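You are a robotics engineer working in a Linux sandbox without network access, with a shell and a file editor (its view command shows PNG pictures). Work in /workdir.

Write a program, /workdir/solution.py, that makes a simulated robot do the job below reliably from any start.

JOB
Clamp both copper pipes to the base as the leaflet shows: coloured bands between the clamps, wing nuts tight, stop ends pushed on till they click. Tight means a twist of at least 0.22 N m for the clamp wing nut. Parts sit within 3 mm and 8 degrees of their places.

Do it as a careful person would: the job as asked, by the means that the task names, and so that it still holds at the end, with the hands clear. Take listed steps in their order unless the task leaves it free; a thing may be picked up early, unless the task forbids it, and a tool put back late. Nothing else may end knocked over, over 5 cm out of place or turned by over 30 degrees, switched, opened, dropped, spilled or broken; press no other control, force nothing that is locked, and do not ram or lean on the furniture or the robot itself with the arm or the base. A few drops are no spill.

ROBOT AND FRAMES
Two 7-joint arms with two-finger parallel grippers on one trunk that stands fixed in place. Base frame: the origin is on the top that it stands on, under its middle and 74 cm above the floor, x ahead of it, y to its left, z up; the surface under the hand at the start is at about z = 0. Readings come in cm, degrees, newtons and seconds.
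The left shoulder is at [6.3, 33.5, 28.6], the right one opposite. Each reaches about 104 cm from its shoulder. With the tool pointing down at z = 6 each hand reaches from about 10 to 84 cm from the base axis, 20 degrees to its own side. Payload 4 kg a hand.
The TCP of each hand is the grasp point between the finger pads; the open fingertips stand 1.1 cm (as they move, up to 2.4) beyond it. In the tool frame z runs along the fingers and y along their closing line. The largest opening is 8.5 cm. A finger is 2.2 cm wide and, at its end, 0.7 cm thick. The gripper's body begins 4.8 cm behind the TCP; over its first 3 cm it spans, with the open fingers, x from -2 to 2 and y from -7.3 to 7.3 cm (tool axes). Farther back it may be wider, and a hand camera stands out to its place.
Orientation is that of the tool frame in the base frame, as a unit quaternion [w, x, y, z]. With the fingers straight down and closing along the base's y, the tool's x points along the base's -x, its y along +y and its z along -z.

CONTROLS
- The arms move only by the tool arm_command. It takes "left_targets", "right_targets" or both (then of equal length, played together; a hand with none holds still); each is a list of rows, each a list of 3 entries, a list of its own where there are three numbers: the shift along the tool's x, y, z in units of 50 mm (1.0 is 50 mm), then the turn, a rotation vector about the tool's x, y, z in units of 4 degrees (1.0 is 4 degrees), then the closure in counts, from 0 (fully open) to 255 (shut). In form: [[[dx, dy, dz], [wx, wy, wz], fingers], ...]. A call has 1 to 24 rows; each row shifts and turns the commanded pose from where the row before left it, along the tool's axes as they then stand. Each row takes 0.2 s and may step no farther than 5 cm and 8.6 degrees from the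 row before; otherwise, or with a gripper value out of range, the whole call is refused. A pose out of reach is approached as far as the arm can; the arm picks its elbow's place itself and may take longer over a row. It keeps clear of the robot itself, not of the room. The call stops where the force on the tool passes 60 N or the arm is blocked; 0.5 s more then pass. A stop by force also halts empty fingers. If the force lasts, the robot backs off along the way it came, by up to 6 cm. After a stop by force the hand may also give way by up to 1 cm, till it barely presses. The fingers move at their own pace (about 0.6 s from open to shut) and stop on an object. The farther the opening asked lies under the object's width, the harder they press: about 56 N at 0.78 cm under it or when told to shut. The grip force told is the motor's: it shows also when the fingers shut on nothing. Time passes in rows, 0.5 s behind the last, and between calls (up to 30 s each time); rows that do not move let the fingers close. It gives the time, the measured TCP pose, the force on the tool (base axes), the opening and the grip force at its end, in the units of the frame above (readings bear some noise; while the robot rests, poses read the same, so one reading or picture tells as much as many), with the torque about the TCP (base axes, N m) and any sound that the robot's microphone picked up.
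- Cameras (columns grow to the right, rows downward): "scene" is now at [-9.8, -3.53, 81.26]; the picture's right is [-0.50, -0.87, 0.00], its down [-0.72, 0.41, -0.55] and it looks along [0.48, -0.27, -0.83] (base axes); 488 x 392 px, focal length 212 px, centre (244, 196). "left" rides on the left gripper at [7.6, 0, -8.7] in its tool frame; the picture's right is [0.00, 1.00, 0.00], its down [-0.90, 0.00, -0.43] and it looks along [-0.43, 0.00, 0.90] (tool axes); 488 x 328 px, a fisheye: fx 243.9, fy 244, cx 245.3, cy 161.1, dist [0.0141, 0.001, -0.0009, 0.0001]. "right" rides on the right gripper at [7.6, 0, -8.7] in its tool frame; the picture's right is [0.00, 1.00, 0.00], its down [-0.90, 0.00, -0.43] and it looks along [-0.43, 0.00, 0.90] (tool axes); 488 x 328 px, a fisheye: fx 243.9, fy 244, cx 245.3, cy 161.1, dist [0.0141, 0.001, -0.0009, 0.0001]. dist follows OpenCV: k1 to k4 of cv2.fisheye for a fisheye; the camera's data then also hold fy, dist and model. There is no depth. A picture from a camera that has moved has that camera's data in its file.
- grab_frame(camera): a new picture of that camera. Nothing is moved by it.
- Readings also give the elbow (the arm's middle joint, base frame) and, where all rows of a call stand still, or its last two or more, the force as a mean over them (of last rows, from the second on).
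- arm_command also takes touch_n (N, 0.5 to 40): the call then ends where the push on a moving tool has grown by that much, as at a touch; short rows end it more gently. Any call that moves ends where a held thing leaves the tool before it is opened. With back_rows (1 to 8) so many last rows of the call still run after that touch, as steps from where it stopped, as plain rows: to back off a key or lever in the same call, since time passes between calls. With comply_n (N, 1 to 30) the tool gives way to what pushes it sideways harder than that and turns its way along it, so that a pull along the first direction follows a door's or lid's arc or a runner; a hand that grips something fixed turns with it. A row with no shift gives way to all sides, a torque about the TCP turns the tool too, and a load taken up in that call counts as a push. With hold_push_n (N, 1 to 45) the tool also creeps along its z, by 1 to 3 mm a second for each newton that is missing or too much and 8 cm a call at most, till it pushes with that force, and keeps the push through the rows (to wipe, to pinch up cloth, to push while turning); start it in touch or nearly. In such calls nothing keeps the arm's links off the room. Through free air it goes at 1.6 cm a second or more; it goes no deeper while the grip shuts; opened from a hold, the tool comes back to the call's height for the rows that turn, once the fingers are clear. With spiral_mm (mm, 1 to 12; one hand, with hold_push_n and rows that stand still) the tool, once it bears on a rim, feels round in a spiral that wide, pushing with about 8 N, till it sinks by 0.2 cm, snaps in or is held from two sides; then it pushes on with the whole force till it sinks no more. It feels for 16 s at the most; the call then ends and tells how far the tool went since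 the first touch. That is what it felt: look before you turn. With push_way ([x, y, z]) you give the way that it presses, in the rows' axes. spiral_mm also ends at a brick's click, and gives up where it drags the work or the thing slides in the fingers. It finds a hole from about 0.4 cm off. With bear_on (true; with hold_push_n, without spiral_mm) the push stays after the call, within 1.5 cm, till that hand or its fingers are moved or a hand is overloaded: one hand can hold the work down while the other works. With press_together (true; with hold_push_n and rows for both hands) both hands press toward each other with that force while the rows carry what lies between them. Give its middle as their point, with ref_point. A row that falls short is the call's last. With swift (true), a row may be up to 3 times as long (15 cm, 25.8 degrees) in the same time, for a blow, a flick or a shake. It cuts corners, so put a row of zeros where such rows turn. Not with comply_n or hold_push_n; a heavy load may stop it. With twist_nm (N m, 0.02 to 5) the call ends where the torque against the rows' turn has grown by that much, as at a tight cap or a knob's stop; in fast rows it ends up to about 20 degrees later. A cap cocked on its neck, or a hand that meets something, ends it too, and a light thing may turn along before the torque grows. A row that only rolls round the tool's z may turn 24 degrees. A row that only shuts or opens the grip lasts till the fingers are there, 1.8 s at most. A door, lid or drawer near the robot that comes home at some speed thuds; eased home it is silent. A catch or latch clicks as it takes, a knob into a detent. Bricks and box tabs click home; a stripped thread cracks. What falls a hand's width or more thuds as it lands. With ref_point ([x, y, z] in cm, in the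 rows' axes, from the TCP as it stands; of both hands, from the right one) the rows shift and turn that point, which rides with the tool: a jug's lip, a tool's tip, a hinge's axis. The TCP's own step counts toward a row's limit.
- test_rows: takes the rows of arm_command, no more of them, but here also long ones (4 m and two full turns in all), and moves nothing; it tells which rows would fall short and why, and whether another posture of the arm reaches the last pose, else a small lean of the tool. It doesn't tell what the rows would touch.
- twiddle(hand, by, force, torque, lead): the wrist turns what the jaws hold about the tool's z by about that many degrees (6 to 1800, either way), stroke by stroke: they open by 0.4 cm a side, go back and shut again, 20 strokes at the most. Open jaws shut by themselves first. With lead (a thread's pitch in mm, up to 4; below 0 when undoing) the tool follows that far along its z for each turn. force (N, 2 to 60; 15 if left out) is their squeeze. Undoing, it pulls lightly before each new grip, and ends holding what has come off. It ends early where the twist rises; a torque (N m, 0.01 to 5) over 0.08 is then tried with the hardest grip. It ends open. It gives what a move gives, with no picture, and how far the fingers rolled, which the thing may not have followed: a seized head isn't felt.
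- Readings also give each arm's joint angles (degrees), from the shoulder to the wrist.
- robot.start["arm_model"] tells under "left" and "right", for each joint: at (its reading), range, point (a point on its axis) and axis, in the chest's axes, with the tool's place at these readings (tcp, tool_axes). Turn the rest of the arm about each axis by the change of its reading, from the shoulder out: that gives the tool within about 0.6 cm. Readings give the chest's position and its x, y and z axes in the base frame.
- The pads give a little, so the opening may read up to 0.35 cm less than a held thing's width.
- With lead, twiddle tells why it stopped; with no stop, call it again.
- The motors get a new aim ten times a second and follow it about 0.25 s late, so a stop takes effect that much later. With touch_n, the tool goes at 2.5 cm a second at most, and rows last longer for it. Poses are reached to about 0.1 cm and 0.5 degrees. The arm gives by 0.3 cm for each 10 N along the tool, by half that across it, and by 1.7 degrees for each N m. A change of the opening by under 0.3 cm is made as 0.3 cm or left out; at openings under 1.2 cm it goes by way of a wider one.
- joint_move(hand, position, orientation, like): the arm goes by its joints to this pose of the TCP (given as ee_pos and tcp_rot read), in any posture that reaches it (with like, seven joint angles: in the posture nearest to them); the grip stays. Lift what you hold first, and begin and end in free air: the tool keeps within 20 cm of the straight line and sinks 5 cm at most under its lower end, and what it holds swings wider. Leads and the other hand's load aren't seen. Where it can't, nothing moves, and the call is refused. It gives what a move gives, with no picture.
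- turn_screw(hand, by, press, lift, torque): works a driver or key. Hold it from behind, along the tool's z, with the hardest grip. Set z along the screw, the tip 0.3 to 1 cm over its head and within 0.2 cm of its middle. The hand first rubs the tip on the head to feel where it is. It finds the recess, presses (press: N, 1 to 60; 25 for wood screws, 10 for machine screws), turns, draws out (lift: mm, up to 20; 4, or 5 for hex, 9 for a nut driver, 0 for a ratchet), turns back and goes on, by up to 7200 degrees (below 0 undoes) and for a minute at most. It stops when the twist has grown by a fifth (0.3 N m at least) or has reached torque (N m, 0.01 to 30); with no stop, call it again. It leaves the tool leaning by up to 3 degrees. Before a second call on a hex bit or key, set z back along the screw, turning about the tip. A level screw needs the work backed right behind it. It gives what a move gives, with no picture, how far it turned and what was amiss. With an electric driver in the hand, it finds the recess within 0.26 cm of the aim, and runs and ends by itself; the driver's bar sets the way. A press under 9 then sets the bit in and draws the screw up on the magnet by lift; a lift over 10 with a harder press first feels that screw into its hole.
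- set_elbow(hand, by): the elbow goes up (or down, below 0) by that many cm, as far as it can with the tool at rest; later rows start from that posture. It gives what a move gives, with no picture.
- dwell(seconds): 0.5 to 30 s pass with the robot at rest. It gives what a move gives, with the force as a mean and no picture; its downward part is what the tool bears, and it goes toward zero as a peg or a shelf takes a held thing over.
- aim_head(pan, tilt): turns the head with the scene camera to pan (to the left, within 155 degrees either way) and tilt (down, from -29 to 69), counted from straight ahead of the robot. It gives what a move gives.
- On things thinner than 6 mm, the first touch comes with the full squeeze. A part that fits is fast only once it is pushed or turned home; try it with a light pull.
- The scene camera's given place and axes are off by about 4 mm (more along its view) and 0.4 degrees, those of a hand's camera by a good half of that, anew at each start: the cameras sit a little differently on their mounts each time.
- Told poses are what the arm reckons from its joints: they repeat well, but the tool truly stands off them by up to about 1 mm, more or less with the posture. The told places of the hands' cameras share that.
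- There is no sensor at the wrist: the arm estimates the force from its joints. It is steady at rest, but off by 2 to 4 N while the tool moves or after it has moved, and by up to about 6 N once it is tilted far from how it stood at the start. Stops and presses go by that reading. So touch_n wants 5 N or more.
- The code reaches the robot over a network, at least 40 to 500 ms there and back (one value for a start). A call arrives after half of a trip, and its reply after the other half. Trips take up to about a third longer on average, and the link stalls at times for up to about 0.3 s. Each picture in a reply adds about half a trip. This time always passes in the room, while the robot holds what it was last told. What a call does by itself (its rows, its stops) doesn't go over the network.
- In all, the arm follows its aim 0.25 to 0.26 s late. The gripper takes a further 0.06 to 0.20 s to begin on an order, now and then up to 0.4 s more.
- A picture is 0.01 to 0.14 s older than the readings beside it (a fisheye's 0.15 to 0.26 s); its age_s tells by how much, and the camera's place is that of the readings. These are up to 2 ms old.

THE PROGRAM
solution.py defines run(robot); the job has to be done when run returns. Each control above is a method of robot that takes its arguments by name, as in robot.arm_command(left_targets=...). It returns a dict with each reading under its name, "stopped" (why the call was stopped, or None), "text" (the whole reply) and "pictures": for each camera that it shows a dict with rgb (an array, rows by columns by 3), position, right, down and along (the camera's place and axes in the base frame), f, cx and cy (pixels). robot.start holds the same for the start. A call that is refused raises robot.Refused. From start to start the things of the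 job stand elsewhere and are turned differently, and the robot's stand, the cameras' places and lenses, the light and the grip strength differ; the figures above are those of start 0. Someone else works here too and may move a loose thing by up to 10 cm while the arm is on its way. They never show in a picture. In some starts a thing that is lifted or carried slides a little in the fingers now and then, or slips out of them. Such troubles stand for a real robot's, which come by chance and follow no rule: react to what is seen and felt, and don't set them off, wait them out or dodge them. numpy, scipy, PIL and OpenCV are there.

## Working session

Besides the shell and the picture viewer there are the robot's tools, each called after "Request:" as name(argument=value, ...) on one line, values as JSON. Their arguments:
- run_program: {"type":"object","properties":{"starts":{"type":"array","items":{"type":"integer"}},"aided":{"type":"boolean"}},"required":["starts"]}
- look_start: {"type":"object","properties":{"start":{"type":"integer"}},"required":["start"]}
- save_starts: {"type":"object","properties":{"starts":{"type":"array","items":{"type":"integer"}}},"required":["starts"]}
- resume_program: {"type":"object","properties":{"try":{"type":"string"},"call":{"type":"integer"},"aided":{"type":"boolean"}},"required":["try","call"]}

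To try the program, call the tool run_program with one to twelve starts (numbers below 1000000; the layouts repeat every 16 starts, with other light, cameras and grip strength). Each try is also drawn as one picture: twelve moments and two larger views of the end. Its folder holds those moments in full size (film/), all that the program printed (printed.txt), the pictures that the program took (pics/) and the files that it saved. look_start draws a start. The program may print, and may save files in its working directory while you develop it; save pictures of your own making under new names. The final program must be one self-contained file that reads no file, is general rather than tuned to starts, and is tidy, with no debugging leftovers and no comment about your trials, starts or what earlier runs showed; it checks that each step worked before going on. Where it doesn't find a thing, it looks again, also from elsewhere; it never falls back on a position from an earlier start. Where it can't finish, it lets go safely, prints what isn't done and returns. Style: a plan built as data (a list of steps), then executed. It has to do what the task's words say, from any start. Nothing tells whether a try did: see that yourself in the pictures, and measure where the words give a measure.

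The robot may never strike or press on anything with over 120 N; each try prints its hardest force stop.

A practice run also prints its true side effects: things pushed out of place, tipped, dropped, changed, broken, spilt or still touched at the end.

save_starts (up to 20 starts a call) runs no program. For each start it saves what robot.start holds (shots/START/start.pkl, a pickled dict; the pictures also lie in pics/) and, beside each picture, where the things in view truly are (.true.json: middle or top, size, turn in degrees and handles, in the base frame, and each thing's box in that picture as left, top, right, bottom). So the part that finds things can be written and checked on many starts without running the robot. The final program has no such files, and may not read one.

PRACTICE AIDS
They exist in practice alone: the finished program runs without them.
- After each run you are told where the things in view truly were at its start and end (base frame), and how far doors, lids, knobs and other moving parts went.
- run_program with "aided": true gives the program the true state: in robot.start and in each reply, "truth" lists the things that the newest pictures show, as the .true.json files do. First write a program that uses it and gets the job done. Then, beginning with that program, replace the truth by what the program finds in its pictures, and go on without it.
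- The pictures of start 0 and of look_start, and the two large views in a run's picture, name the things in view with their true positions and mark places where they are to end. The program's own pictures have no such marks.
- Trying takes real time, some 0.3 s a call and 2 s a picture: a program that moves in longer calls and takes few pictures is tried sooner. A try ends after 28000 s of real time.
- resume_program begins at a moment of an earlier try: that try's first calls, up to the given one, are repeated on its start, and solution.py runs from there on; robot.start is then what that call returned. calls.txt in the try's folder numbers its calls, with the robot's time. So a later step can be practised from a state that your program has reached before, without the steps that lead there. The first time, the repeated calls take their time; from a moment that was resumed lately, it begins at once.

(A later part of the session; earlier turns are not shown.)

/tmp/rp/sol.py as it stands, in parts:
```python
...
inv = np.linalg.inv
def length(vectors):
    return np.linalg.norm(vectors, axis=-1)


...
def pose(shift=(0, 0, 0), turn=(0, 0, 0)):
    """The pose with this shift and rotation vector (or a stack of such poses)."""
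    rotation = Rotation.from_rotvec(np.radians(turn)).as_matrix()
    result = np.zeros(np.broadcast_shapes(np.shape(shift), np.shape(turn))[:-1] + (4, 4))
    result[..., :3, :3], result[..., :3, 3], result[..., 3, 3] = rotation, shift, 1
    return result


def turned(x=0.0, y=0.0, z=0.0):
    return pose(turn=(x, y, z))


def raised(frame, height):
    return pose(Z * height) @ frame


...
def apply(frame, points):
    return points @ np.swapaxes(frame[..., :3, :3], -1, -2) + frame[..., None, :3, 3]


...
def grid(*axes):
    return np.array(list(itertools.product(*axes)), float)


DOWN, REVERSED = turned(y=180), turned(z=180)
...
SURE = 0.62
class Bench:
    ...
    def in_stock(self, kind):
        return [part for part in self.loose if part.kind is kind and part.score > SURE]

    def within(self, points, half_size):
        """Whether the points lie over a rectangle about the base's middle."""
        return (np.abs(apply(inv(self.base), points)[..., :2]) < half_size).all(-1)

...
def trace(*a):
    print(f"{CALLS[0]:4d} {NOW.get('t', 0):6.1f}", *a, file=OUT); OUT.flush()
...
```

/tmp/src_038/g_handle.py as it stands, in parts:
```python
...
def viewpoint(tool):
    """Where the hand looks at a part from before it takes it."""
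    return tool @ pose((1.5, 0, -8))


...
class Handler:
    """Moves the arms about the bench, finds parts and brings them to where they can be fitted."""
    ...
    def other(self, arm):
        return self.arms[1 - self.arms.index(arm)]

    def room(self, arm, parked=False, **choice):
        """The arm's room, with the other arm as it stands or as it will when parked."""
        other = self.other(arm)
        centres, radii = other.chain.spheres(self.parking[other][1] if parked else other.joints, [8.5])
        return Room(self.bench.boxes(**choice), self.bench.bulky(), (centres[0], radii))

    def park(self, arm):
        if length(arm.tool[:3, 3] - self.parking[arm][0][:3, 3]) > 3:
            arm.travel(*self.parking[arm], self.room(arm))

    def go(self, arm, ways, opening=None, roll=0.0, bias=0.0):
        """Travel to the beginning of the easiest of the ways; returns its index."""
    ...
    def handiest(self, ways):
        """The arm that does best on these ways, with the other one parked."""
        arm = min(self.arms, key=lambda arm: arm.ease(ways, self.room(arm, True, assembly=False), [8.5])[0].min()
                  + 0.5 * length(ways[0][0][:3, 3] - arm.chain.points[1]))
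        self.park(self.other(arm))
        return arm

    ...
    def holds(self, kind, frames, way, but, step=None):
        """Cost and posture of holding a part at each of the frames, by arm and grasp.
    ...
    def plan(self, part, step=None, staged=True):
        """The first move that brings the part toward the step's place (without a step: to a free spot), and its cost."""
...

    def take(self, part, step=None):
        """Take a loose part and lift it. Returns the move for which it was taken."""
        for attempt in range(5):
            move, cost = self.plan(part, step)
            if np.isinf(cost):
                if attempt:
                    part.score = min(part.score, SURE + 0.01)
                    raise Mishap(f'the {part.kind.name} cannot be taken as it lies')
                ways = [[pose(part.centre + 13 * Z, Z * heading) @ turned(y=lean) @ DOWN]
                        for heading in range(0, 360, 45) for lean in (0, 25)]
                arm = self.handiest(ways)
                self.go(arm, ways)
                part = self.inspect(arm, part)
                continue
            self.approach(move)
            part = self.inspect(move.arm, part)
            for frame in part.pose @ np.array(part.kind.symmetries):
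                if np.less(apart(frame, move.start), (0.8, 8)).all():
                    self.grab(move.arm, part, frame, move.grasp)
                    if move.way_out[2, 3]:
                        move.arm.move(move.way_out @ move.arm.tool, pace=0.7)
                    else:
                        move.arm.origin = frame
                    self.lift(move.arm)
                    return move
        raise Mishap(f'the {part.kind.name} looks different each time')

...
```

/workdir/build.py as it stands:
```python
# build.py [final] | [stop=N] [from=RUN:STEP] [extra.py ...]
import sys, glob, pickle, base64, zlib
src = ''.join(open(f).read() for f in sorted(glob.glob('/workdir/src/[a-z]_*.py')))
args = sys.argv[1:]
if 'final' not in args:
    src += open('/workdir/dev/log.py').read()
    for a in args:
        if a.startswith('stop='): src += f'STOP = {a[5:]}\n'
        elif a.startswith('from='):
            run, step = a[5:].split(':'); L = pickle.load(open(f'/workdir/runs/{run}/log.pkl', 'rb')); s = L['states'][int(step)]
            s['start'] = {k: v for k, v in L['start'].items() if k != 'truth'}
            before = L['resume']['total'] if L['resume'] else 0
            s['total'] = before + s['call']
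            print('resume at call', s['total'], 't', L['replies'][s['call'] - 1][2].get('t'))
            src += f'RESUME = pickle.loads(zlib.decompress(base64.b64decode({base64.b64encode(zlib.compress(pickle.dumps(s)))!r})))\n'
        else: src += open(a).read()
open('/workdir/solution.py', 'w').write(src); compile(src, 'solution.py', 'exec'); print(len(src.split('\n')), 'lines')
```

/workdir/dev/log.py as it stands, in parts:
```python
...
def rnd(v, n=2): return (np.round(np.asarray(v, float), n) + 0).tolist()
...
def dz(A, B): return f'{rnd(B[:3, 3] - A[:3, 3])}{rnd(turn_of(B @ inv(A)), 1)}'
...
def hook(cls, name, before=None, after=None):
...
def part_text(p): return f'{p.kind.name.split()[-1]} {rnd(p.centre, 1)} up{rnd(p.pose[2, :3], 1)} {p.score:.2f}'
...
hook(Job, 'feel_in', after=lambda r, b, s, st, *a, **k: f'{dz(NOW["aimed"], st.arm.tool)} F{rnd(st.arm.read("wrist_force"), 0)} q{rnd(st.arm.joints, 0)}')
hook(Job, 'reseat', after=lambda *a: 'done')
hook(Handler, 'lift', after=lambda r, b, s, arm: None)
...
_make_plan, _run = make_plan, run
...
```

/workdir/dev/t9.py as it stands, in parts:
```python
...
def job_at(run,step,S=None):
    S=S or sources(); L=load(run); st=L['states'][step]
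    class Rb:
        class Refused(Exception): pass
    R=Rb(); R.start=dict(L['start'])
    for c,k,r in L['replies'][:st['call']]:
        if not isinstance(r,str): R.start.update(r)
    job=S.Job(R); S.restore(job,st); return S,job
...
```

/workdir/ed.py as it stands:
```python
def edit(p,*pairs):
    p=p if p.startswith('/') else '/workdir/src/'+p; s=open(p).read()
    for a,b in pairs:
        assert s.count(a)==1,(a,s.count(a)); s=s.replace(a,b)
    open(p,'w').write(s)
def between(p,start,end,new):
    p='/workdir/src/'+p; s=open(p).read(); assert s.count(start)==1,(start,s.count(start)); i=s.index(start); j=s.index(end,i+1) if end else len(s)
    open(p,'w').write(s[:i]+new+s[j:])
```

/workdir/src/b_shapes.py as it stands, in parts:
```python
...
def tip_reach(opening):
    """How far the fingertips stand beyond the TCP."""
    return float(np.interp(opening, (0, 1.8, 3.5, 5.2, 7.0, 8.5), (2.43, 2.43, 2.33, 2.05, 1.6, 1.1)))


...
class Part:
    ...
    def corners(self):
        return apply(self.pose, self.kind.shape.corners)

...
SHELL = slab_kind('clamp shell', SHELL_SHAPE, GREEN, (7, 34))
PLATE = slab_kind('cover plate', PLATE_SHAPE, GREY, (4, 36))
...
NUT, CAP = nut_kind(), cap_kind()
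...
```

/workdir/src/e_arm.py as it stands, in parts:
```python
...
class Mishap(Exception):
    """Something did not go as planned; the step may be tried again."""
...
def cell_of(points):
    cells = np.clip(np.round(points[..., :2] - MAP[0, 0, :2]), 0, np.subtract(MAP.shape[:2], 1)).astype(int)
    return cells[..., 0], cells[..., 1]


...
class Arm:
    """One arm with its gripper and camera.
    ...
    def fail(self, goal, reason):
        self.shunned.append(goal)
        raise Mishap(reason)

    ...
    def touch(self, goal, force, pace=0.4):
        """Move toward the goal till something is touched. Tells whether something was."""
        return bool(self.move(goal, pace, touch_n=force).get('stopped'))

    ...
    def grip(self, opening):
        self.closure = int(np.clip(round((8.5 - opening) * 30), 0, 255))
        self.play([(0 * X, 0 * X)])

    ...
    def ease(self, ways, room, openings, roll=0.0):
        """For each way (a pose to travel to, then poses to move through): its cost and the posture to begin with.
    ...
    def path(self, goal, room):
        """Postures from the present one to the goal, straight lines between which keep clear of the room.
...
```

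```bash
cd /workdir; cat > e1.py <<'EOF'
from ed import *
edit('g_handle.py',("""    def take(self, part, step=None):
        \"\"\"Take a loose part and lift it. Returns the move for which it was taken.\"\"\"
        for attempt in range(5):
            move, cost = self.plan(part, step)
            if np.isinf(cost):
                if attempt:
                    part.score = min(part.score, SURE + 0.01)
                    raise Mishap(f'the {part.kind.name} cannot be taken as it lies')
                ways = [[pose(part.centre + 13 * Z, Z * heading) @ turned(y=lean) @ DOWN]
                        for heading in range(0, 360, 45) for lean in (0, 25)]
                arm = self.handiest(ways)
                self.go(arm, ways)
""","""    def nudge(self, part):
        \"\"\"Push a part that the fingers cannot get round to where it is easier to take.\"\"\"
        spheres, ways, ends = np.array(part.spheres()), [], []
        height = tip_reach(0) + (1.1 if part.corners[:, 2].max() > 1.6 else 0.3)
        for heading, half_turn, far in grid(range(0, 360, 20), (0, 180), (5, 12)):
            frame = pose(spheres[:, :3].mean(0) * (1, 1, 0), Z * heading)
            across, along, _ = apply(inv(frame), spheres[:, :3]).T
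            behind = (along - spheres[:, 3])[np.abs(across) < 3].min() - 0.7
            tool = frame @ pose((0, behind, height), Z * half_turn) @ DOWN
            ways.append([raised(tool, 8), *pose(np.outer((0, far / 2, far), frame[:3, 1])) @ tool])
            ends.append(pose((far - 1) * frame[:3, 1]) @ part.pose)
        places = np.array(ends)[:, :3, 3]
        taking = self.holds(part.kind, ends, lambda tool, at: [viewpoint(tool), tool], part)[0].min((1, 2))
        taking = np.where(self.bench.bare[cell_of(places)], taking + 10 * length(places - part.centre), np.inf)
        pushing, postures = zip(*[arm.ease(ways, self.room(arm, True, but=part), [0]) for arm in self.arms])
        total = pushing + taking
        if np.isinf(total.min()):
            part.score = min(part.score, SURE + 0.01)
            raise Mishap(f'the {part.kind.name} cannot be taken as it lies')
        a, best = np.unravel_index(total.argmin(), total.shape)
        arm, (above, first, _, last) = self.arms[a], ways[best]
        self.park(self.other(arm))
        arm.grip(0)
        arm.travel(above, postures[a][best], self.room(arm))
        if arm.touch(first, 8):
            arm.fail(first, f'the fingers find no room behind the {part.kind.name}')
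        arm.touch(last, 12)
        arm.move(raised(arm.tool, 8))
        part.pose = ends[best]

    def take(self, part, step=None):
        \"\"\"Take a loose part and lift it. Returns the move for which it was taken.\"\"\"
        for attempt in range(6):
            move, cost = self.plan(part, step)
            if np.isinf(cost):
                if attempt:
                    self.nudge(part)
                ways = [[pose(part.centre + 13 * Z, Z * heading) @ turned(y=lean) @ DOWN]
                        for heading in range(0, 360, 45) for lean in (0, 25)]
                arm = self.handiest(ways)
                arm.grip(8.5)
                self.go(arm, ways)
"""))
edit('/workdir/dev/log.py',("hook(Job, 'reseat',","hook(Handler, 'nudge', before=lambda s, p: p.pose, after=lambda r, b, s, p: f'{part_text(p)} by {dz(b, p.pose)}')\nhook(Job, 'reseat',"))
EOF
python3 e1.py; cat > dev/t33.py <<'EOF'
import sys,time; sys.path.insert(0,'/workdir/dev')
from t9 import *
S,job=job_at('040_start4',12); globals().update({k:v for k,v in S.__dict__.items() if not k.startswith('__') and k not in('job',)})
class Go(Exception): pass
def travel(self,goal,posture,room): raise Go(f'{self.name} {rnd(goal[:3,3],1)} push {rnd(goal[:3,1],1)} q{rnd(posture,0)}')
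Arm.travel=travel; Arm.grip=lambda *a:None; Handler.park=lambda *a:None
b=job.bench; step=S._make_plan()[12]; rng=np.random.default_rng(0)
nut=b.in_stock(NUT)[0]; rest=[p for p in b.loose if p is not nut]
def test(part,label):
    b.loose=rest+[part]; t=time.process_time()
    if np.isfinite(job.plan(part)[1]): print(label,'takeable'); return
    try: job.nudge(part)
    except (Go,Mishap) as e: print(label,rnd(part.centre,1),e,f'cpu {time.process_time()-t:.0f}')
test(nut,'nut')
for kind in (NUT,NUT,NUT,SHELL,PLATE,CAP,CAP)*2:
    r=rng.integers(min(2,len(kind.rests))); T=pose((0,rng.uniform(-8,8),0),Z*rng.uniform(0,360))@kind.rests[r]; side=rng.choice((-1,1))
    gap=rng.uniform(0,1); T=pose(X*side*(5.74+gap-(side*apply(T,kind.shape.corners)[:,0]).min()))@T
    test(Part(kind,b.base@T),f'{kind.name} rest {r} gap {gap:.1f}')
EOF
time python3 dev/t33.py
```

```text
nut [41.1, -21.2, 0.0] left [37.6, -20.6, 11.5] push [-1.0, 0.2, 0.0] q[59.0, 52.0, -1.0, 60.0, 1.0, 68.0, 40.0] cpu 4
wing nut rest 1 gap 0.0 takeable
wing nut rest 0 gap 0.7 takeable
wing nut rest 1 gap 0.0 [40.1, -11.1, 1.0] left [38.2, -14.8, 11.5] push [-0.6, -0.8, 0.0] q[57.0, 46.0, 1.0, 73.0, -1.0, 61.0, -15.0] cpu 5
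clamp shell rest 0 gap 0.2 takeable
cover plate rest 0 gap 0.4 takeable
stop end rest 0 gap 0.6 takeable
stop end rest 0 gap 1.0 takeable
wing nut rest 0 gap 0.4 [41.0, -15.6, -0.1] left [37.5, -16.2, 11.5] push [-1.0, -0.2, 0.0] q[57.0, 47.0, -1.0, 71.0, 1.0, 62.0, 22.0] cpu 4
wing nut rest 1 gap 0.3 takeable
wing nut rest 0 gap 0.4 takeable
clamp shell rest 1 gap 0.3 takeable
cover plate rest 1 gap 0.6 takeable
stop end rest 0 gap 0.2 takeable
stop end rest 1 gap 0.2 takeable
real	0m20.995s
user	0m25.551s
sys	0m0.492s
```

```bash
cd /workdir; cat > dev/drop2.py <<'EOF'

# experiment: let go of parts at the top of the lift
_chance = np.random.default_rng(); _lift = Handler.lift
def dropping_lift(self, arm):
    _lift(self, arm)
    if _chance.random() < 0.3 and not self.bench.within(arm.tool[None, :3, 3], (5, 10)).all():
        arm.move(arm.tool @ pose(turn=_chance.normal(0, 5, 3)))
        trace('  DROP', arm.held.kind.name, rnd((arm.tool @ arm.held.pose)[:3, 3], 0))
        arm.grip(min(8.5, arm.grasp.width + 0.5)); arm.lost = True
        raise Mishap('dropped on purpose')
Handler.lift = dropping_lift
MAX_FAILS = 24
EOF
python3 build.py dev/drop2.py
```

```text
2117 lines
```

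Request:
run_program(starts=[0,1,2,3,4,5,6,7,8,9,12,13], aided=true)

```text
start 0: the program ran to its end; ended at 2415 s after 1302 calls; force stops 0; side effects: none; picture: runs/041_start0/film.png
truly, at the start (base frame, cm): clamp shell middle [12.1, -13.3, 0.9], turned 170.0 degrees; clamp shell middle [21.2, 11.6, 0.9], turned -66.0 degrees; clamp cover plate middle [28.6, 2.2, 0.5], turned -2.0 degrees; clamp shell middle [33.4, -55.0, 0.9], turned -123.0 degrees; clamp shell middle [15.3, -42.8, 0.9], turned -63.0 degrees; clamp cover plate middle [20.8, -18.2, 0.5], turned 31.0 degrees; red banded pipe middle [45.6, -2.4, 1.9], turned -96.0 degrees; blue banded pipe middle [47.8, -38.0, 1.9], turned -110.0 degrees; clamp wing nut middle [34.5, 6.7, 0.6], turned -150.0 degrees; clamp wing nut middle [32.3, -43.1, 0.6], turned 5.0 degrees; pipe stop end middle [14.6, -5.9, 1.5], turned 73.0 degrees; pipe stop end middle [17.3, -29.1, 1.5], turned 124.0 degrees; blue pipe holder middle [47.7, -38.3, 0.8], turned -110.0 degrees; red pipe holder middle [45.6, -2.1, 0.8], turned -96.0 degrees; grey parts bin middle [64.0, -66.0, 3.0], turned -90.0 degrees; pipe run leaflet middle [67.2, -21.6, 13.3], turned -94.0 degrees
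truly, at the end (base frame, cm): clamp shell middle [32.9, -12.5, 1.7], turned 90.0 degrees; clamp shell middle [32.9, -24.4, 3.5], turned -90.0 degrees; clamp cover plate middle [33.0, -12.5, 4.2], turned 90.0 degrees; clamp shell middle [32.9, -24.5, 1.7], turned -90.0 degrees; clamp shell middle [32.9, -12.4, 3.5], turned 90.0 degrees; clamp cover plate middle [32.9, -24.4, 4.2], turned 90.0 degrees; red banded pipe middle [31.1, -16.4, 2.6], turned 5.0 degrees; blue banded pipe middle [34.7, -20.5, 2.6], turned 0.0 degrees; clamp wing nut middle [33.0, -12.5, 5.8], turned 7.0 degrees; clamp wing nut middle [33.0, -24.5, 5.8], turned -163.0 degrees; pipe stop end middle [31.2, -2.8, 2.6], turned 178.0 degrees; pipe stop end middle [14.6, -33.6, 1.5], turned 164.0 degrees; blue pipe holder middle [47.4, -38.2, 0.8], turned -115.0 degrees
clear the way for the pipes: dropped on purpose
lay the blue pipe in the shells: dropped on purpose
put an upper shell on stud 1: the fingers did not close on the clamp shell as they should
put an upper shell on stud 2: dropped on purpose
put a cover plate on stud 2: dropped on purpose
put a cover plate on stud 2: dropped on purpose
put a cover plate on stud 2: dropped on purpose
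put a cover plate on stud 2: dropped on purpose
put a cover plate on stud 2: stopped in row 5 (right hand): the held thing left the tool; the commanded pose is now the measured one
put a cover plate on stud 2: dropped on purpose
put a cover plate on stud 2: dropped on purpose
start a wing nut on stud 1: dropped on purpose
start a wing nut on stud 1: stopped in row 5 (left hand): the held thing left the tool; the commanded pose is now the measured one
start a wing nut on stud 1: dropped on purpose
start a wing nut on stud 1: dropped on purpose
push a stop end onto the blue pipe: dropped on purpose
push a stop end onto the blue pipe: a place is out of reach of the left arm
push a stop end onto the blue pipe: a place is out of reach of the left arm
push a stop end onto the blue pipe: a place is out of reach of the left arm
push a stop end onto the blue pipe: a place is out of reach of the left arm
push a stop end onto the blue pipe: a place is out of reach of the left arm
push a stop end onto the blue pipe: a place is out of reach of the left arm
push a stop end onto the blue pipe: a place is out of reach of the left arm
Not done: push a stop end onto the blue pipe; see the stop end home on the blue pipe

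start 1: the program ran to its end; ended at 1867 s after 987 calls; force stops 0; side effects: none; picture: runs/041_start1/film.png
truly, at the start (base frame, cm): clamp shell middle [21.7, 44.3, 0.9], turned 112.0 degrees; clamp shell middle [14.7, 54.8, 0.9], turned -65.0 degrees; clamp cover plate middle [20.1, 18.8, 0.5], turned -159.0 degrees; clamp shell middle [29.5, 5.3, 0.9], turned 7.0 degrees; clamp shell middle [14.1, -10.2, 0.9], turned -67.0 degrees; clamp cover plate middle [55.4, 14.7, 0.5], turned 166.0 degrees; red banded pipe middle [46.3, 41.9, 1.9], turned -105.0 degrees; blue banded pipe middle [44.9, 2.6, 1.9], turned -87.0 degrees; clamp wing nut middle [33.3, 55.6, 0.6], turned 112.0 degrees; clamp wing nut middle [39.9, -18.6, 0.6], turned 36.0 degrees; pipe stop end middle [34.4, 40.7, 1.5], turned 116.0 degrees; pipe stop end middle [11.4, 15.7, 1.5], turned 116.0 degrees; blue pipe holder middle [44.9, 2.3, 0.8], turned -87.0 degrees; red pipe holder middle [46.4, 42.2, 0.8], turned -105.0 degrees; clamp base middle [33.0, 22.0, 2.8], turned -90.0 degrees; black parts bin middle [64.0, 70.0, 3.0], turned -90.0 degrees
truly, at the end (base frame, cm): clamp shell middle [32.5, 27.9, 1.7], turned -90.0 degrees; clamp shell middle [32.5, 27.8, 3.5], turned 90.0 degrees; clamp cover plate middle [32.6, 15.8, 4.2], turned -90.0 degrees; clamp cover plate middle [32.5, 27.9, 4.2], turned 91.0 degrees; red banded pipe middle [30.7, 23.9, 2.6], turned -180.0 degrees; blue banded pipe middle [34.3, 19.7, 2.6], turned 9.0 degrees; clamp wing nut middle [32.5, 27.8, 5.8], turned -119.0 degrees; clamp wing nut middle [32.6, 15.8, 5.8], turned -154.0 degrees; pipe stop end middle [34.4, 6.2, 2.6], turned 3.0 degrees; pipe stop end middle [30.7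, 37.5, 2.6], turned 13.0 degrees; red pipe holder middle [46.3, 42.3, 0.8], turned -105.0 degrees
put a cover plate on stud 2: dropped on purpose
put a cover plate on stud 2: the fingers did not close on the cover plate as they should
start a wing nut on stud 1: dropped on purpose
start a wing nut on stud 2: dropped on purpose
push a stop end onto the red pipe: the stop end is held the wrong way round
push a stop end onto the blue pipe: dropped on purpose
push a stop end onto the blue pipe: dropped on purpose
Done.

start 2: the program ran to its end; ended at 1837 s after 1001 calls; force stops 0; side effects: none; picture: runs/041_start2/film.png
truly, at the start (base frame, cm): 
truly, at the end (base frame, cm): clamp shell middle [27.9, 0.5, 1.7], turned -90.0 degrees; clamp shell middle [27.9, 0.6, 3.5], turned -90.0 degrees; clamp cover plate middle [28.1, 12.4, 4.2], turned 89.0 degrees; clamp shell middle [28.0, 12.4, 1.7], turned 90.0 degrees; clamp shell middle [28.0, 12.4, 3.5], turned 90.0 degrees; clamp cover plate middle [28.0, 0.6, 4.2], turned -91.0 degrees; red banded pipe middle [26.2, 8.7, 2.6], turned 180.0 degrees; blue banded pipe middle [29.7, 4.3, 2.6], turned 3.0 degrees; clamp wing nut middle [28.0, 0.5, 5.8], turned 83.0 degrees; clamp wing nut middle [28.0, 12.5, 5.8], turned 11.0 degrees; pipe stop end middle [29.6, -9.3, 2.6], turned -105.0 degrees; pipe stop end middle [26.3, 22.2, 2.6], turned -179.0 degrees; black parts bin middle [59.0, 55.0, 3.0], turned -90.0 degrees
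put a lower shell on stud 1: dropped on purpose
put a lower shell on stud 2: dropped on purpose
put a lower shell on stud 2: dropped on purpose
put a lower shell on stud 2: dropped on purpose
put a lower shell on stud 2: dropped on purpose
put an upper shell on stud 1: dropped on purpose
start a wing nut on stud 2: dropped on purpose
start a wing nut on stud 2: dropped on purpose
Done.

start 3: the program ran to its end; ended at 1518 s after 802 calls; force stops 0; side effects: none; picture: runs/041_start3/film.png
truly, at the start (base frame, cm): clamp shell middle [10.9, 14.7, 0.9], turned 4.0 degrees; clamp shell middle [22.1, 37.1, 0.9], turned -109.0 degrees; clamp cover plate middle [29.3, 56.5, 0.5], turned 93.0 degrees; clamp shell middle [24.9, -2.5, 0.9], turned -37.0 degrees; clamp shell middle [23.3, -15.6, 0.9], turned -51.0 degrees; clamp cover plate middle [4.6, -14.4, 0.5], turned 159.0 degrees; red banded pipe middle [40.4, 34.4, 1.9], turned -101.0 degrees; blue banded pipe middle [42.4, 0.3, 1.9], turned -81.0 degrees; clamp wing nut middle [33.3, 44.9, 0.6], turned 77.0 degrees; clamp wing nut middle [31.9, -0.3, 0.6], turned -114.0 degrees; pipe stop end middle [13.1, 25.9, 1.5], turned 112.0 degrees; pipe stop end middle [17.5, 0.6, 1.5], turned 94.0 degrees; blue pipe holder middle [42.5, 0.0, 0.8], turned -81.0 degrees; red pipe holder middle [40.5, 34.7, 0.8], turned -101.0 degrees; clamp base middle [28.0, 17.0, 2.8], turned -90.0 degrees; pipe run leaflet middle [61.3, 19.3, 13.3], turned -97.0 degrees
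truly, at the end (base frame, cm): clamp shell middle [28.1, 23.1, 3.5], turned -91.0 degrees; clamp shell middle [28.1, 23.1, 1.7], turned 89.0 degrees; clamp cover plate middle [28.2, 23.2, 4.3], turned -91.0 degrees; clamp shell middle [27.8, 11.2, 1.7], turned 89.0 degrees; clamp shell middle [27.9, 11.3, 3.5], turned 88.0 degrees; clamp cover plate middle [27.9, 11.2, 4.2], turned -92.0 degrees; red banded pipe middle [26.2, 19.7, 2.6], turned 179.0 degrees; blue banded pipe middle [29.7, 15.0, 2.6], turned -1.0 degrees; clamp wing nut middle [27.9, 11.2, 5.8], turned -175.0 degrees; clamp wing nut middle [6.5, -5.6, 0.6], turned 1.0 degrees; pipe stop end middle [13.1, 25.9, 1.5], turned 112.0 degrees; pipe stop end middle [17.4, 0.7, 1.5], turned 94.0 degrees; red pipe holder middle [40.5, 34.7, 0.8], turned -101.0 degrees; black parts bin middle [59.0, 65.0, 3.0], turned -90.0 degrees
put a lower shell on stud 1: the fingers did not close on the clamp shell as they should
put a lower shell on stud 1: dropped on purpose
put a lower shell on stud 1: dropped on purpose
clear the way for the pipes: dropped on purpose
start a wing nut on stud 2: stopped (left hand): the held thing left the tool; the commanded pose is now the measured one
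start a wing nut on stud 2: dropped on purpose
start a wing nut on stud 2: dropped on purpose
start a wing nut on stud 2: the wing nut cannot be taken as it lies
start a wing nut on stud 2: the wing nut cannot be taken as it lies
start a wing nut on stud 2: the wing nut cannot be taken as it lies
start a wing nut on stud 2: the wing nut cannot be taken as it lies
start a wing nut on stud 2: the wing nut cannot be taken as it lies
Not done: start a wing nut on stud 2; tighten the wing nut on stud 2; clear the way for the stop ends; push a stop end onto the red pipe; see the stop end home on the red pipe; push a stop end onto the blue pipe; see the stop end home on the blue pipe

start 4: the program ran to its end; ended at 3202 s after 1795 calls; force stops 0; side effects: none; picture: runs/041_start4/film.png
truly, at the start (base frame, cm): 
truly, at the end (base frame, cm): clamp shell middle [33.0, -24.4, 1.7], turned -90.0 degrees; clamp shell middle [33.0, -24.5, 3.5], turned -90.0 degrees; clamp cover plate middle [33.1, -24.3, 4.2], turned 90.0 degrees; clamp shell middle [33.0, -12.5, 1.7], turned -90.0 degrees; clamp shell middle [33.0, -12.5, 3.5], turned 90.0 degrees; clamp cover plate middle [33.0, -12.4, 4.2], turned -90.0 degrees; red banded pipe middle [31.2, -16.4, 2.6], turned -180.0 degrees; blue banded pipe middle [34.8, -20.6, 2.6], turned -177.0 degrees; clamp wing nut middle [33.1, -24.4, 5.8], turned -158.0 degrees; clamp wing nut middle [33.1, -12.4, 5.8], turned -27.0 degrees; pipe stop end middle [37.6, -9.2, 2.2], turned 99.0 degrees; pipe stop end middle [31.2, -2.9, 2.6], turned -74.0 degrees; scrap tray middle [30.0, 86.0, 1.5], turned -90.0 degrees; blue pipe holder middle [48.5, -37.4, 0.8], turned -83.0 degrees
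put a lower shell on stud 1: dropped on purpose
clear the way for the pipes: dropped on purpose
put an upper shell on stud 2: dropped on purpose
push a stop end onto the blue pipe: no stop end is to be found
push a stop end onto the blue pipe: no stop end is to be found
push a stop end onto the blue pipe: no stop end is to be found
push a stop end onto the blue pipe: no stop end is to be found
push a stop end onto the blue pipe: no stop end is to be found
push a stop end onto the blue pipe: no stop end is to be found
push a stop end onto the blue pipe: no stop end is to be found
push a stop end onto the blue pipe: no stop end is to be found
Not done: push a stop end onto the blue pipe; see the stop end home on the blue pipe

start 5: the program ran to its end; ended at 3876 s after 1901 calls; force stops 0; side effects: none; picture: runs/041_start5/film.png
truly, at the start (base frame, cm): 
truly, at the end (base frame, cm): clamp cover plate middle [32.9, 16.1, 4.2], turned -90.0 degrees; clamp cover plate middle [32.9, 28.2, 4.2], turned 90.0 degrees; red banded pipe middle [31.0, 24.4, 2.6], turned -180.0 degrees; blue banded pipe middle [34.6, 19.8, 2.6], turned 54.0 degrees; clamp wing nut middle [25.2, 38.8, 0.6], turned -25.0 degrees; pipe stop end middle [22.4, 37.2, 1.5], turned 123.0 degrees; pipe stop end middle [11.0, 19.4, 1.5], turned 92.0 degrees; red pipe holder middle [49.6, 40.0, 0.8], turned -103.0 degrees
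put a lower shell on stud 1: the fingers did not close on the clamp shell as they should
clear the way for the pipes: dropped on purpose
clear the way for the pipes: dropped on purpose
put an upper shell on stud 1: dropped on purpose
put an upper shell on stud 2: dropped on purpose
put an upper shell on stud 2: dropped on purpose
put a cover plate on stud 2: the cover plate is not seen where it was
put a cover plate on stud 2: the cover plate is not seen where it was
start a wing nut on stud 1: dropped on purpose
start a wing nut on stud 1: dropped on purpose
start a wing nut on stud 2: no wing nut is to be found
start a wing nut on stud 2: no wing nut is to be found
start a wing nut on stud 2: no wing nut is to be found
start a wing nut on stud 2: no wing nut is to be found
start a wing nut on stud 2: no wing nut is to be found
start a wing nut on stud 2: no wing nut is to be found
start a wing nut on stud 2: no wing nut is to be found
start a wing nut on stud 2: no wing nut is to be found
Not done: start a wing nut on stud 2; tighten the wing nut on stud 2; clear the way for the stop ends; push a stop end onto the red pipe; see the stop end home on the red pipe; push a stop end onto the blue pipe; see the stop end home on the blue pipe

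start 6: the program ran to its end; ended at 1945 s after 1041 calls; force stops 0; side effects: none; picture: runs/041_start6/film.png
truly, at the start (base frame, cm): clamp shell middle [13.8, -20.4, 0.9], turned 85.0 degrees; clamp shell middle [25.5, 13.4, 0.9], turned -96.0 degrees; clamp cover plate middle [8.9, -9.1, 0.5], turned -41.0 degrees; clamp shell middle [36.8, -42.7, 0.9], turned -91.0 degrees; clamp shell middle [23.0, -40.4, 0.9], turned -74.0 degrees; clamp cover plate middle [13.8, -45.0, 0.5], turned 110.0 degrees; red banded pipe middle [44.2, 1.2, 1.9], turned -87.0 degrees; blue banded pipe middle [47.4, -32.6, 1.9], turned -86.0 degrees; clamp wing nut middle [39.6, 23.2, 0.6], turned -77.0 degrees; clamp wing nut middle [23.4, -55.1, 0.6], turned 25.0 degrees; pipe stop end middle [32.6, -4.5, 1.5], turned 93.0 degrees; pipe stop end middle [33.5, -35.6, 1.5], turned 80.0 degrees; red pipe holder middle [44.1, 1.5, 0.8], turned -87.0 degrees; clamp base middle [33.0, -18.0, 2.8], turned -90.0 degrees; grey parts bin middle [64.0, -66.0, 3.0], turned -90.0 degrees; blue pipe holder middle [47.4, -32.9, 0.8], turned -86.0 degrees
truly, at the end (base frame, cm): clamp shell middle [32.8, -11.0, 1.7], turned 90.0 degrees; clamp shell middle [32.8, -23.0, 3.5], turned -90.0 degrees; clamp cover plate middle [32.8, -23.0, 4.2], turned 90.0 degrees; clamp shell middle [32.8, -23.0, 1.7], turned 90.0 degrees; clamp shell middle [32.8, -11.0, 3.5], turned -90.0 degrees; clamp cover plate middle [32.9, -11.1, 4.2], turned -90.0 degrees; red banded pipe middle [31.0, -14.8, 2.6], turned 180.0 degrees; blue banded pipe middle [34.6, -19.1, 2.6], turned 0.0 degrees; clamp wing nut middle [32.7, -23.0, 5.8], turned 19.0 degrees; clamp wing nut middle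 [32.8, -11.0, 5.8], turned 152.0 degrees; pipe stop end middle [31.1, -1.3, 2.6], turned 94.0 degrees; pipe stop end middle [34.5, -32.6, 2.6], turned -2.0 degrees
put a lower shell on stud 2: dropped on purpose
put a lower shell on stud 2: dropped on purpose
clear the way for the pipes: dropped on purpose
lay the red pipe in the shells: dropped on purpose
lay the blue pipe in the shells: stopped in row 4 (right hand): the held thing left the tool; the commanded pose is now the measured one
put an upper shell on stud 2: dropped on purpose
put an upper shell on stud 2: dropped on purpose
start a wing nut on stud 1: stopped (right hand): the held thing left the tool; the commanded pose is now the measured one
Done.

start 7: the program ran to its end; ended at 1708 s after 937 calls; force stops 0; side effects: none; picture: runs/041_start7/film.png
truly, at the start (base frame, cm): 
truly, at the end (base frame, cm): clamp shell middle [33.1, 27.2, 1.7], turned 89.0 degrees; clamp shell middle [33.1, 27.2, 3.5], turned 89.0 degrees; clamp cover plate middle [33.1, 27.2, 4.2], turned 90.0 degrees; clamp shell middle [32.9, 15.3, 1.7], turned -91.0 degrees; clamp shell middle [32.9, 15.3, 3.5], turned 89.0 degrees; clamp cover plate middle [33.0, 15.3, 4.2], turned 89.0 degrees; red banded pipe middle [31.2, 23.7, 2.6], turned 179.0 degrees; blue banded pipe middle [34.7, 19.1, 2.6], turned 179.0 degrees; clamp wing nut middle [32.9, 15.2, 5.8], turned -138.0 degrees; clamp wing nut middle [33.1, 27.2, 5.8], turned 0.0 degrees; pipe stop end middle [34.5, 5.5, 2.6], turned 176.0 degrees; pipe stop end middle [31.4, 37.2, 2.6], turned -20.0 degrees; red pipe holder middle [46.6, 37.0, 0.8], turned -93.0 degrees
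clear the way for the pipes: dropped on purpose
clear the way for the pipes: dropped on purpose
lay the blue pipe in the shells: dropped on purpose
put a cover plate on stud 2: dropped on purpose
put a cover plate on stud 2: stopped in row 2 (left hand): the arm was blocked; the commanded pose is now the measured one
start a wing nut on stud 1: dropped on purpose
push a stop end onto the red pipe: the pipe's end is not seen where it was
Done.

start 8: the program ran to its end; ended at 1422 s after 744 calls; force stops 0; side effects: none; picture: runs/041_start8/film.png
truly, at the start (base frame, cm): 
truly, at the end (base frame, cm): clamp shell middle [32.8, -11.7, 1.7], turned 91.0 degrees; clamp shell middle [32.8, -11.7, 3.5], turned 91.0 degrees; clamp cover plate middle [32.9, -11.6, 4.2], turned -90.0 degrees; clamp shell middle [33.0, -23.7, 1.7], turned 91.0 degrees; clamp shell middle [33.0, -23.8, 3.5], turned 91.0 degrees; clamp cover plate middle [33.0, -23.6, 4.2], turned 91.0 degrees; red banded pipe middle [31.1, -15.6, 2.6], turned 170.0 degrees; blue banded pipe middle [34.7, -20.0, 2.6], turned -10.0 degrees; clamp wing nut middle [32.9, -11.7, 5.8], turned -35.0 degrees; clamp wing nut middle [33.0, -23.7, 5.8], turned -67.0 degrees; pipe stop end middle [30.9, -2.1, 2.6], turned 42.0 degrees; pipe stop end middle [34.9, -33.5, 2.6], turned 83.0 degrees; blue pipe holder middle [45.5, -37.0, 0.8], turned -90.0 degrees
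start a wing nut on stud 1: stopped in row 4 (right hand): the held thing left the tool; the commanded pose is now the measured one
start a wing nut on stud 2: dropped on purpose
Done.

start 9: the program ran to its end; ended at 2133 s after 1065 calls; force stops 0; side effects: none; picture: runs/041_start9/film.png
truly, at the start (base frame, cm): clamp shell middle [26.6, 39.5, 0.9], turned -168.0 degrees; clamp shell middle [12.6, 49.8, 0.9], turned -124.0 degrees; clamp cover plate middle [53.0, 34.2, 0.5], turned 30.0 degrees; clamp shell middle [14.7, 26.2, 0.9], turned -45.0 degrees; clamp shell middle [11.5, -8.6, 0.9], turned -75.0 degrees; clamp cover plate middle [40.2, 3.6, 0.5], turned -171.0 degrees; red banded pipe middle [43.8, 40.4, 1.9], turned -94.0 degrees; blue banded pipe middle [50.9, 7.7, 1.9], turned -73.0 degrees; clamp wing nut middle [41.7, 66.8, 0.6], turned 160.0 degrees; clamp wing nut middle [33.2, -2.8, 0.6], turned -86.0 degrees; pipe stop end middle [18.6, 37.8, 1.5], turned 61.0 degrees; pipe stop end middle [17.1, 9.0, 1.5], turned 108.0 degrees; red pipe holder middle [43.8, 40.7, 0.8], turned -94.0 degrees; blue pipe holder middle [51.0, 7.4, 0.8], turned -73.0 degrees; clamp base middle [33.0, 22.0, 2.8], turned -90.0 degrees; pipe run leaflet middle [68.5, 22.7, 13.3], turned -92.0 degrees
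truly, at the end (base frame, cm): clamp shell middle [32.9, 14.6, 1.7], turned 89.0 degrees; clamp shell middle [32.9, 14.5, 3.5], turned 89.0 degrees; clamp cover plate middle [32.9, 14.6, 4.2], turned 89.0 degrees; clamp shell middle [33.1, 26.6, 3.5], turned -91.0 degrees; clamp shell middle [33.1, 26.5, 1.7], turned 89.0 degrees; clamp cover plate middle [33.2, 26.6, 4.2], turned 88.0 degrees; red banded pipe middle [31.3, 22.8, 2.6], turned -172.0 degrees; blue banded pipe middle [34.8, 18.2, 2.6], turned 8.0 degrees; clamp wing nut middle [32.9, 14.5, 5.8], turned -136.0 degrees; clamp wing nut middle [33.1, 26.5, 5.8], turned -169.0 degrees; pipe stop end middle [34.5, 4.6, 2.6], turned 79.0 degrees; pipe stop end middle [31.5, 36.3, 2.6], turned -109.0 degrees; red pipe holder middle [43.8, 40.7, 0.8], turned -94.0 degrees
put a lower shell on stud 1: the fingers did not close on the clamp shell as they should
put a lower shell on stud 2: dropped on purpose
put a lower shell on stud 2: dropped on purpose
put a lower shell on stud 2: dropped on purpose
put a lower shell on stud 2: the clamp shell is not seen where it was
put an upper shell on stud 2: dropped on purpose
start a wing nut on stud 1: dropped on purpose
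start a wing nut on stud 2: stopped (right hand): the held thing left the tool; the commanded pose is now the measured one
start a wing nut on stud 2: stopped in row 5 (right hand): the held thing left the tool; the commanded pose is now the measured one
push a stop end onto the blue pipe: dropped on purpose
Done.

start 12: the program ran to its end; ended at 2095 s after 1077 calls; force stops 0; side effects: none; picture: runs/041_start12/film.png
truly, at the start (base frame, cm): 
truly, at the end (base frame, cm): clamp shell middle [27.7, 12.6, 1.7], turned 90.0 degrees; clamp shell middle [27.7, 0.6, 3.5], turned -90.0 degrees; clamp cover plate middle [27.8, 0.5, 4.2], turned -90.0 degrees; clamp shell middle [27.7, 0.6, 1.7], turned -90.0 degrees; clamp shell middle [27.7, 12.5, 3.5], turned 90.0 degrees; clamp cover plate middle [27.7, 12.6, 4.2], turned 90.0 degrees; red banded pipe middle [25.9, 8.7, 2.6], turned 173.0 degrees; blue banded pipe middle [29.5, 4.3, 2.6], turned -9.0 degrees; clamp wing nut middle [27.7, 0.5, 5.8], turned -158.0 degrees; clamp wing nut middle [27.7, 12.5, 5.8], turned 12.0 degrees; pipe stop end middle [29.6, -9.2, 2.6], turned 0.0 degrees; pipe stop end middle [25.9, 22.3, 2.6], turned 178.0 degrees; black parts bin middle [59.0, 55.0, 3.0], turned -90.0 degrees
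put a lower shell on stud 2: dropped on purpose
put an upper shell on stud 1: dropped on purpose
start a wing nut on stud 1: dropped on purpose
start a wing nut on stud 2: dropped on purpose
start a wing nut on stud 2: dropped on purpose
push a stop end onto the blue pipe: dropped on purpose
push a stop end onto the blue pipe: dropped on purpose
Done.

start 13: the program ran to its end; ended at 738 s after 377 calls; force stops 0; side effects: none; picture: runs/041_start13/film.png
truly, at the start (base frame, cm): clamp shell middle [21.7, 19.9, 0.9], turned 75.0 degrees; clamp shell middle [9.1, 45.6, 0.9], turned -73.0 degrees; clamp cover plate middle [19.8, 44.8, 0.5], turned 149.0 degrees; clamp shell middle [27.6, 5.0, 0.9], turned -143.0 degrees; clamp shell middle [12.6, -7.3, 0.9], turned -63.0 degrees; clamp cover plate middle [37.4, -9.4, 0.5], turned -180.0 degrees; red banded pipe middle [43.3, 43.8, 1.9], turned -95.0 degrees; blue banded pipe middle [42.9, 4.9, 1.9], turned -88.0 degrees; clamp wing nut middle [31.2, 55.2, 1.1], turned -86.0 degrees; clamp wing nut middle [43.2, -14.2, 0.6], turned 3.0 degrees; pipe stop end middle [21.6, 34.1, 1.5], turned 71.0 degrees; pipe stop end middle [13.9, 12.6, 1.5], turned 101.0 degrees; blue pipe holder middle [43.0, 4.6, 0.8], turned -88.0 degrees; red pipe holder middle [43.3, 44.1, 0.8], turned -95.0 degrees; pipe run leaflet middle [62.7, 25.6, 13.3], turned -84.0 degrees; clamp base middle [33.0, 22.0, 2.8], turned -90.0 degrees
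truly, at the end (base frame, cm): clamp shell middle [33.0, 27.7, 1.7], turned -90.0 degrees; clamp shell middle [33.0, 27.8, 3.5], turned 89.0 degrees; clamp shell middle [32.9, 15.8, 1.7], turned -90.0 degrees; clamp shell middle [32.9, 15.8, 3.5], turned 89.0 degrees; clamp cover plate middle [35.8, -10.1, 0.5], turned 177.0 degrees; red banded pipe middle [31.2, 23.9, 2.6], turned 180.0 degrees; blue banded pipe middle [34.8, 19.5, 2.6], turned 1.0 degrees; clamp wing nut middle [43.2, -14.2, 0.6], turned 3.0 degrees; pipe stop end middle [21.6, 34.1, 1.5], turned 71.0 degrees; pipe stop end middle [13.9, 12.6, 1.5], turned 101.0 degrees; red pipe holder middle [43.4, 41.5, 0.8], turned -97.0 degrees
put a cover plate on stud 1: the arm falls short of its aim
put a cover plate on stud 1: the fingers met something on their way to the cover plate
put a cover plate on stud 1: the fingers met something on their way to the cover plate
put a cover plate on stud 1: the fingers met something on their way to the cover plate
put a cover plate on stud 1: the fingers met something on their way to the cover plate
put a cover plate on stud 1: the fingers met something on their way to the cover plate
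put a cover plate on stud 1: the fingers met something on their way to the cover plate
put a cover plate on stud 1: the fingers met something on their way to the cover plate
Not done: put a cover plate on stud 1; put a cover plate on stud 2; start a wing nut on stud 1; tighten the wing nut on stud 1; start a wing nut on stud 2; tighten the wing nut on stud 2; clear the way for the stop ends; push a stop end onto the red pipe; see the stop end home on the red pipe; push a stop end onto the blue pipe; see the stop end home on the blue pipe
```

```bash
cd /workdir; ls; wc -l src/*.py; ls runs 2>/dev/null | tail -30
```

```text
build.py
cl.py
crop.py
dev
e1.py
ed.py
keep
mont.py
pic.py
pics
runs
shots
sm.sh
solution.py
src
start0
tr.py
up.py
v
   76 src/a_geometry.py
  242 src/b_shapes.py
  169 src/c_view.py
  199 src/d_find.py
  349 src/e_arm.py
  119 src/f_bench.py
  425 src/g_handle.py
  424 src/h_job.py
 2003 total
038_start152
038_start153
038_start154
039_start144
039_start146
039_start151
040_start0
040_start1
040_start12
040_start13
040_start2
040_start3
040_start4
040_start5
040_start6
040_start7
040_start8
040_start9
041_start0
041_start1
041_start12
041_start13
041_start2
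041_start3
041_start4
041_start5
041_start6
041_start7
041_start8
041_start9
```

```bash
cd /workdir; cat sm.sh; cat tr.py; cat build.py; cat ed.py
```

```text
# sm.sh RUN : short summary of every start of a run
for d in runs/$1_*; do r=$(basename $d); echo "== $r $(tail -1 $d/printed.txt | cut -c1-60)"; G="${2:-RECOVER|GIVE|shove|draw_up|REFUSED|thud|crack}" python3 tr.py $r | sed "s/\['run' 'action'/[/; s/'//g" | cut -c1-${3:-170}; done
import sys,re,os
# tr.py RUN [first call] [last call] : compact trace
L=open(f'/workdir/runs/{sys.argv[1]}/trace.txt').read().split('\n'); a,b=(list(map(int,sys.argv[2:4]))+[0,99999][len(sys.argv[2:4]):])
n=0
for l in L:
    m=re.match(r'\s*(\d+)\s+([\d.]+) (.*)',l)
    if m: n=int(m.group(1)); l=m.group(1)+' '+m.group(3).strip()
    if a<=n<=b and not ('force on the tool changed' in l and 'arm_command' in l and not re.search('snap|click|thud',l)):
        if not re.search(os.environ.get('G',''),l): continue
        print(re.sub(r'\b0\.','.',re.sub(r'(\d)\.0\b',r'\1',l)).replace(', ',' ').replace('measure_','').replace('<run_path>.Mishap: ','').strip()[:230])
# build.py [final] | [stop=N] [from=RUN:STEP] [extra.py ...]
import sys, glob, pickle, base64, zlib
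src = ''.join(open(f).read() for f in sorted(glob.glob('/workdir/src/[a-z]_*.py')))
args = sys.argv[1:]
if 'final' not in args:
    src += open('/workdir/dev/log.py').read()
    for a in args:
        if a.startswith('stop='): src += f'STOP = {a[5:]}\n'
        elif a.startswith('from='):
            run, step = a[5:].split(':'); L = pickle.load(open(f'/workdir/runs/{run}/log.pkl', 'rb')); s = L['states'][int(step)]
            s['start'] = {k: v for k, v in L['start'].items() if k != 'truth'}
            before = L['resume']['total'] if L['resume'] else 0
            s['total'] = before + s['call']
            print('resume at call', s['total'], 't', L['replies'][s['call'] - 1][2].get('t'))
            src += f'RESUME = pickle.loads(zlib.decompress(base64.b64decode({base64.b64encode(zlib.compress(pickle.dumps(s)))!r})))\n'
        else: src += open(a).read()
open('/workdir/solution.py', 'w').write(src); compile(src, 'solution.py', 'exec'); print(len(src.split('\n')), 'lines')
def edit(p,*pairs):
    p=p if p.startswith('/') else '/workdir/src/'+p; s=open(p).read()
    for a,b in pairs:
        assert s.count(a)==1,(a,s.count(a)); s=s.replace(a,b)
    open(p,'w').write(s)
def between(p,start,end,new):
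    p='/workdir/src/'+p; s=open(p).read(); assert s.count(start)==1,(start,s.count(start)); i=s.index(start); j=s.index(end,i+1) if end else len(s)
    open(p,'w').write(s[:i]+new+s[j:])
```

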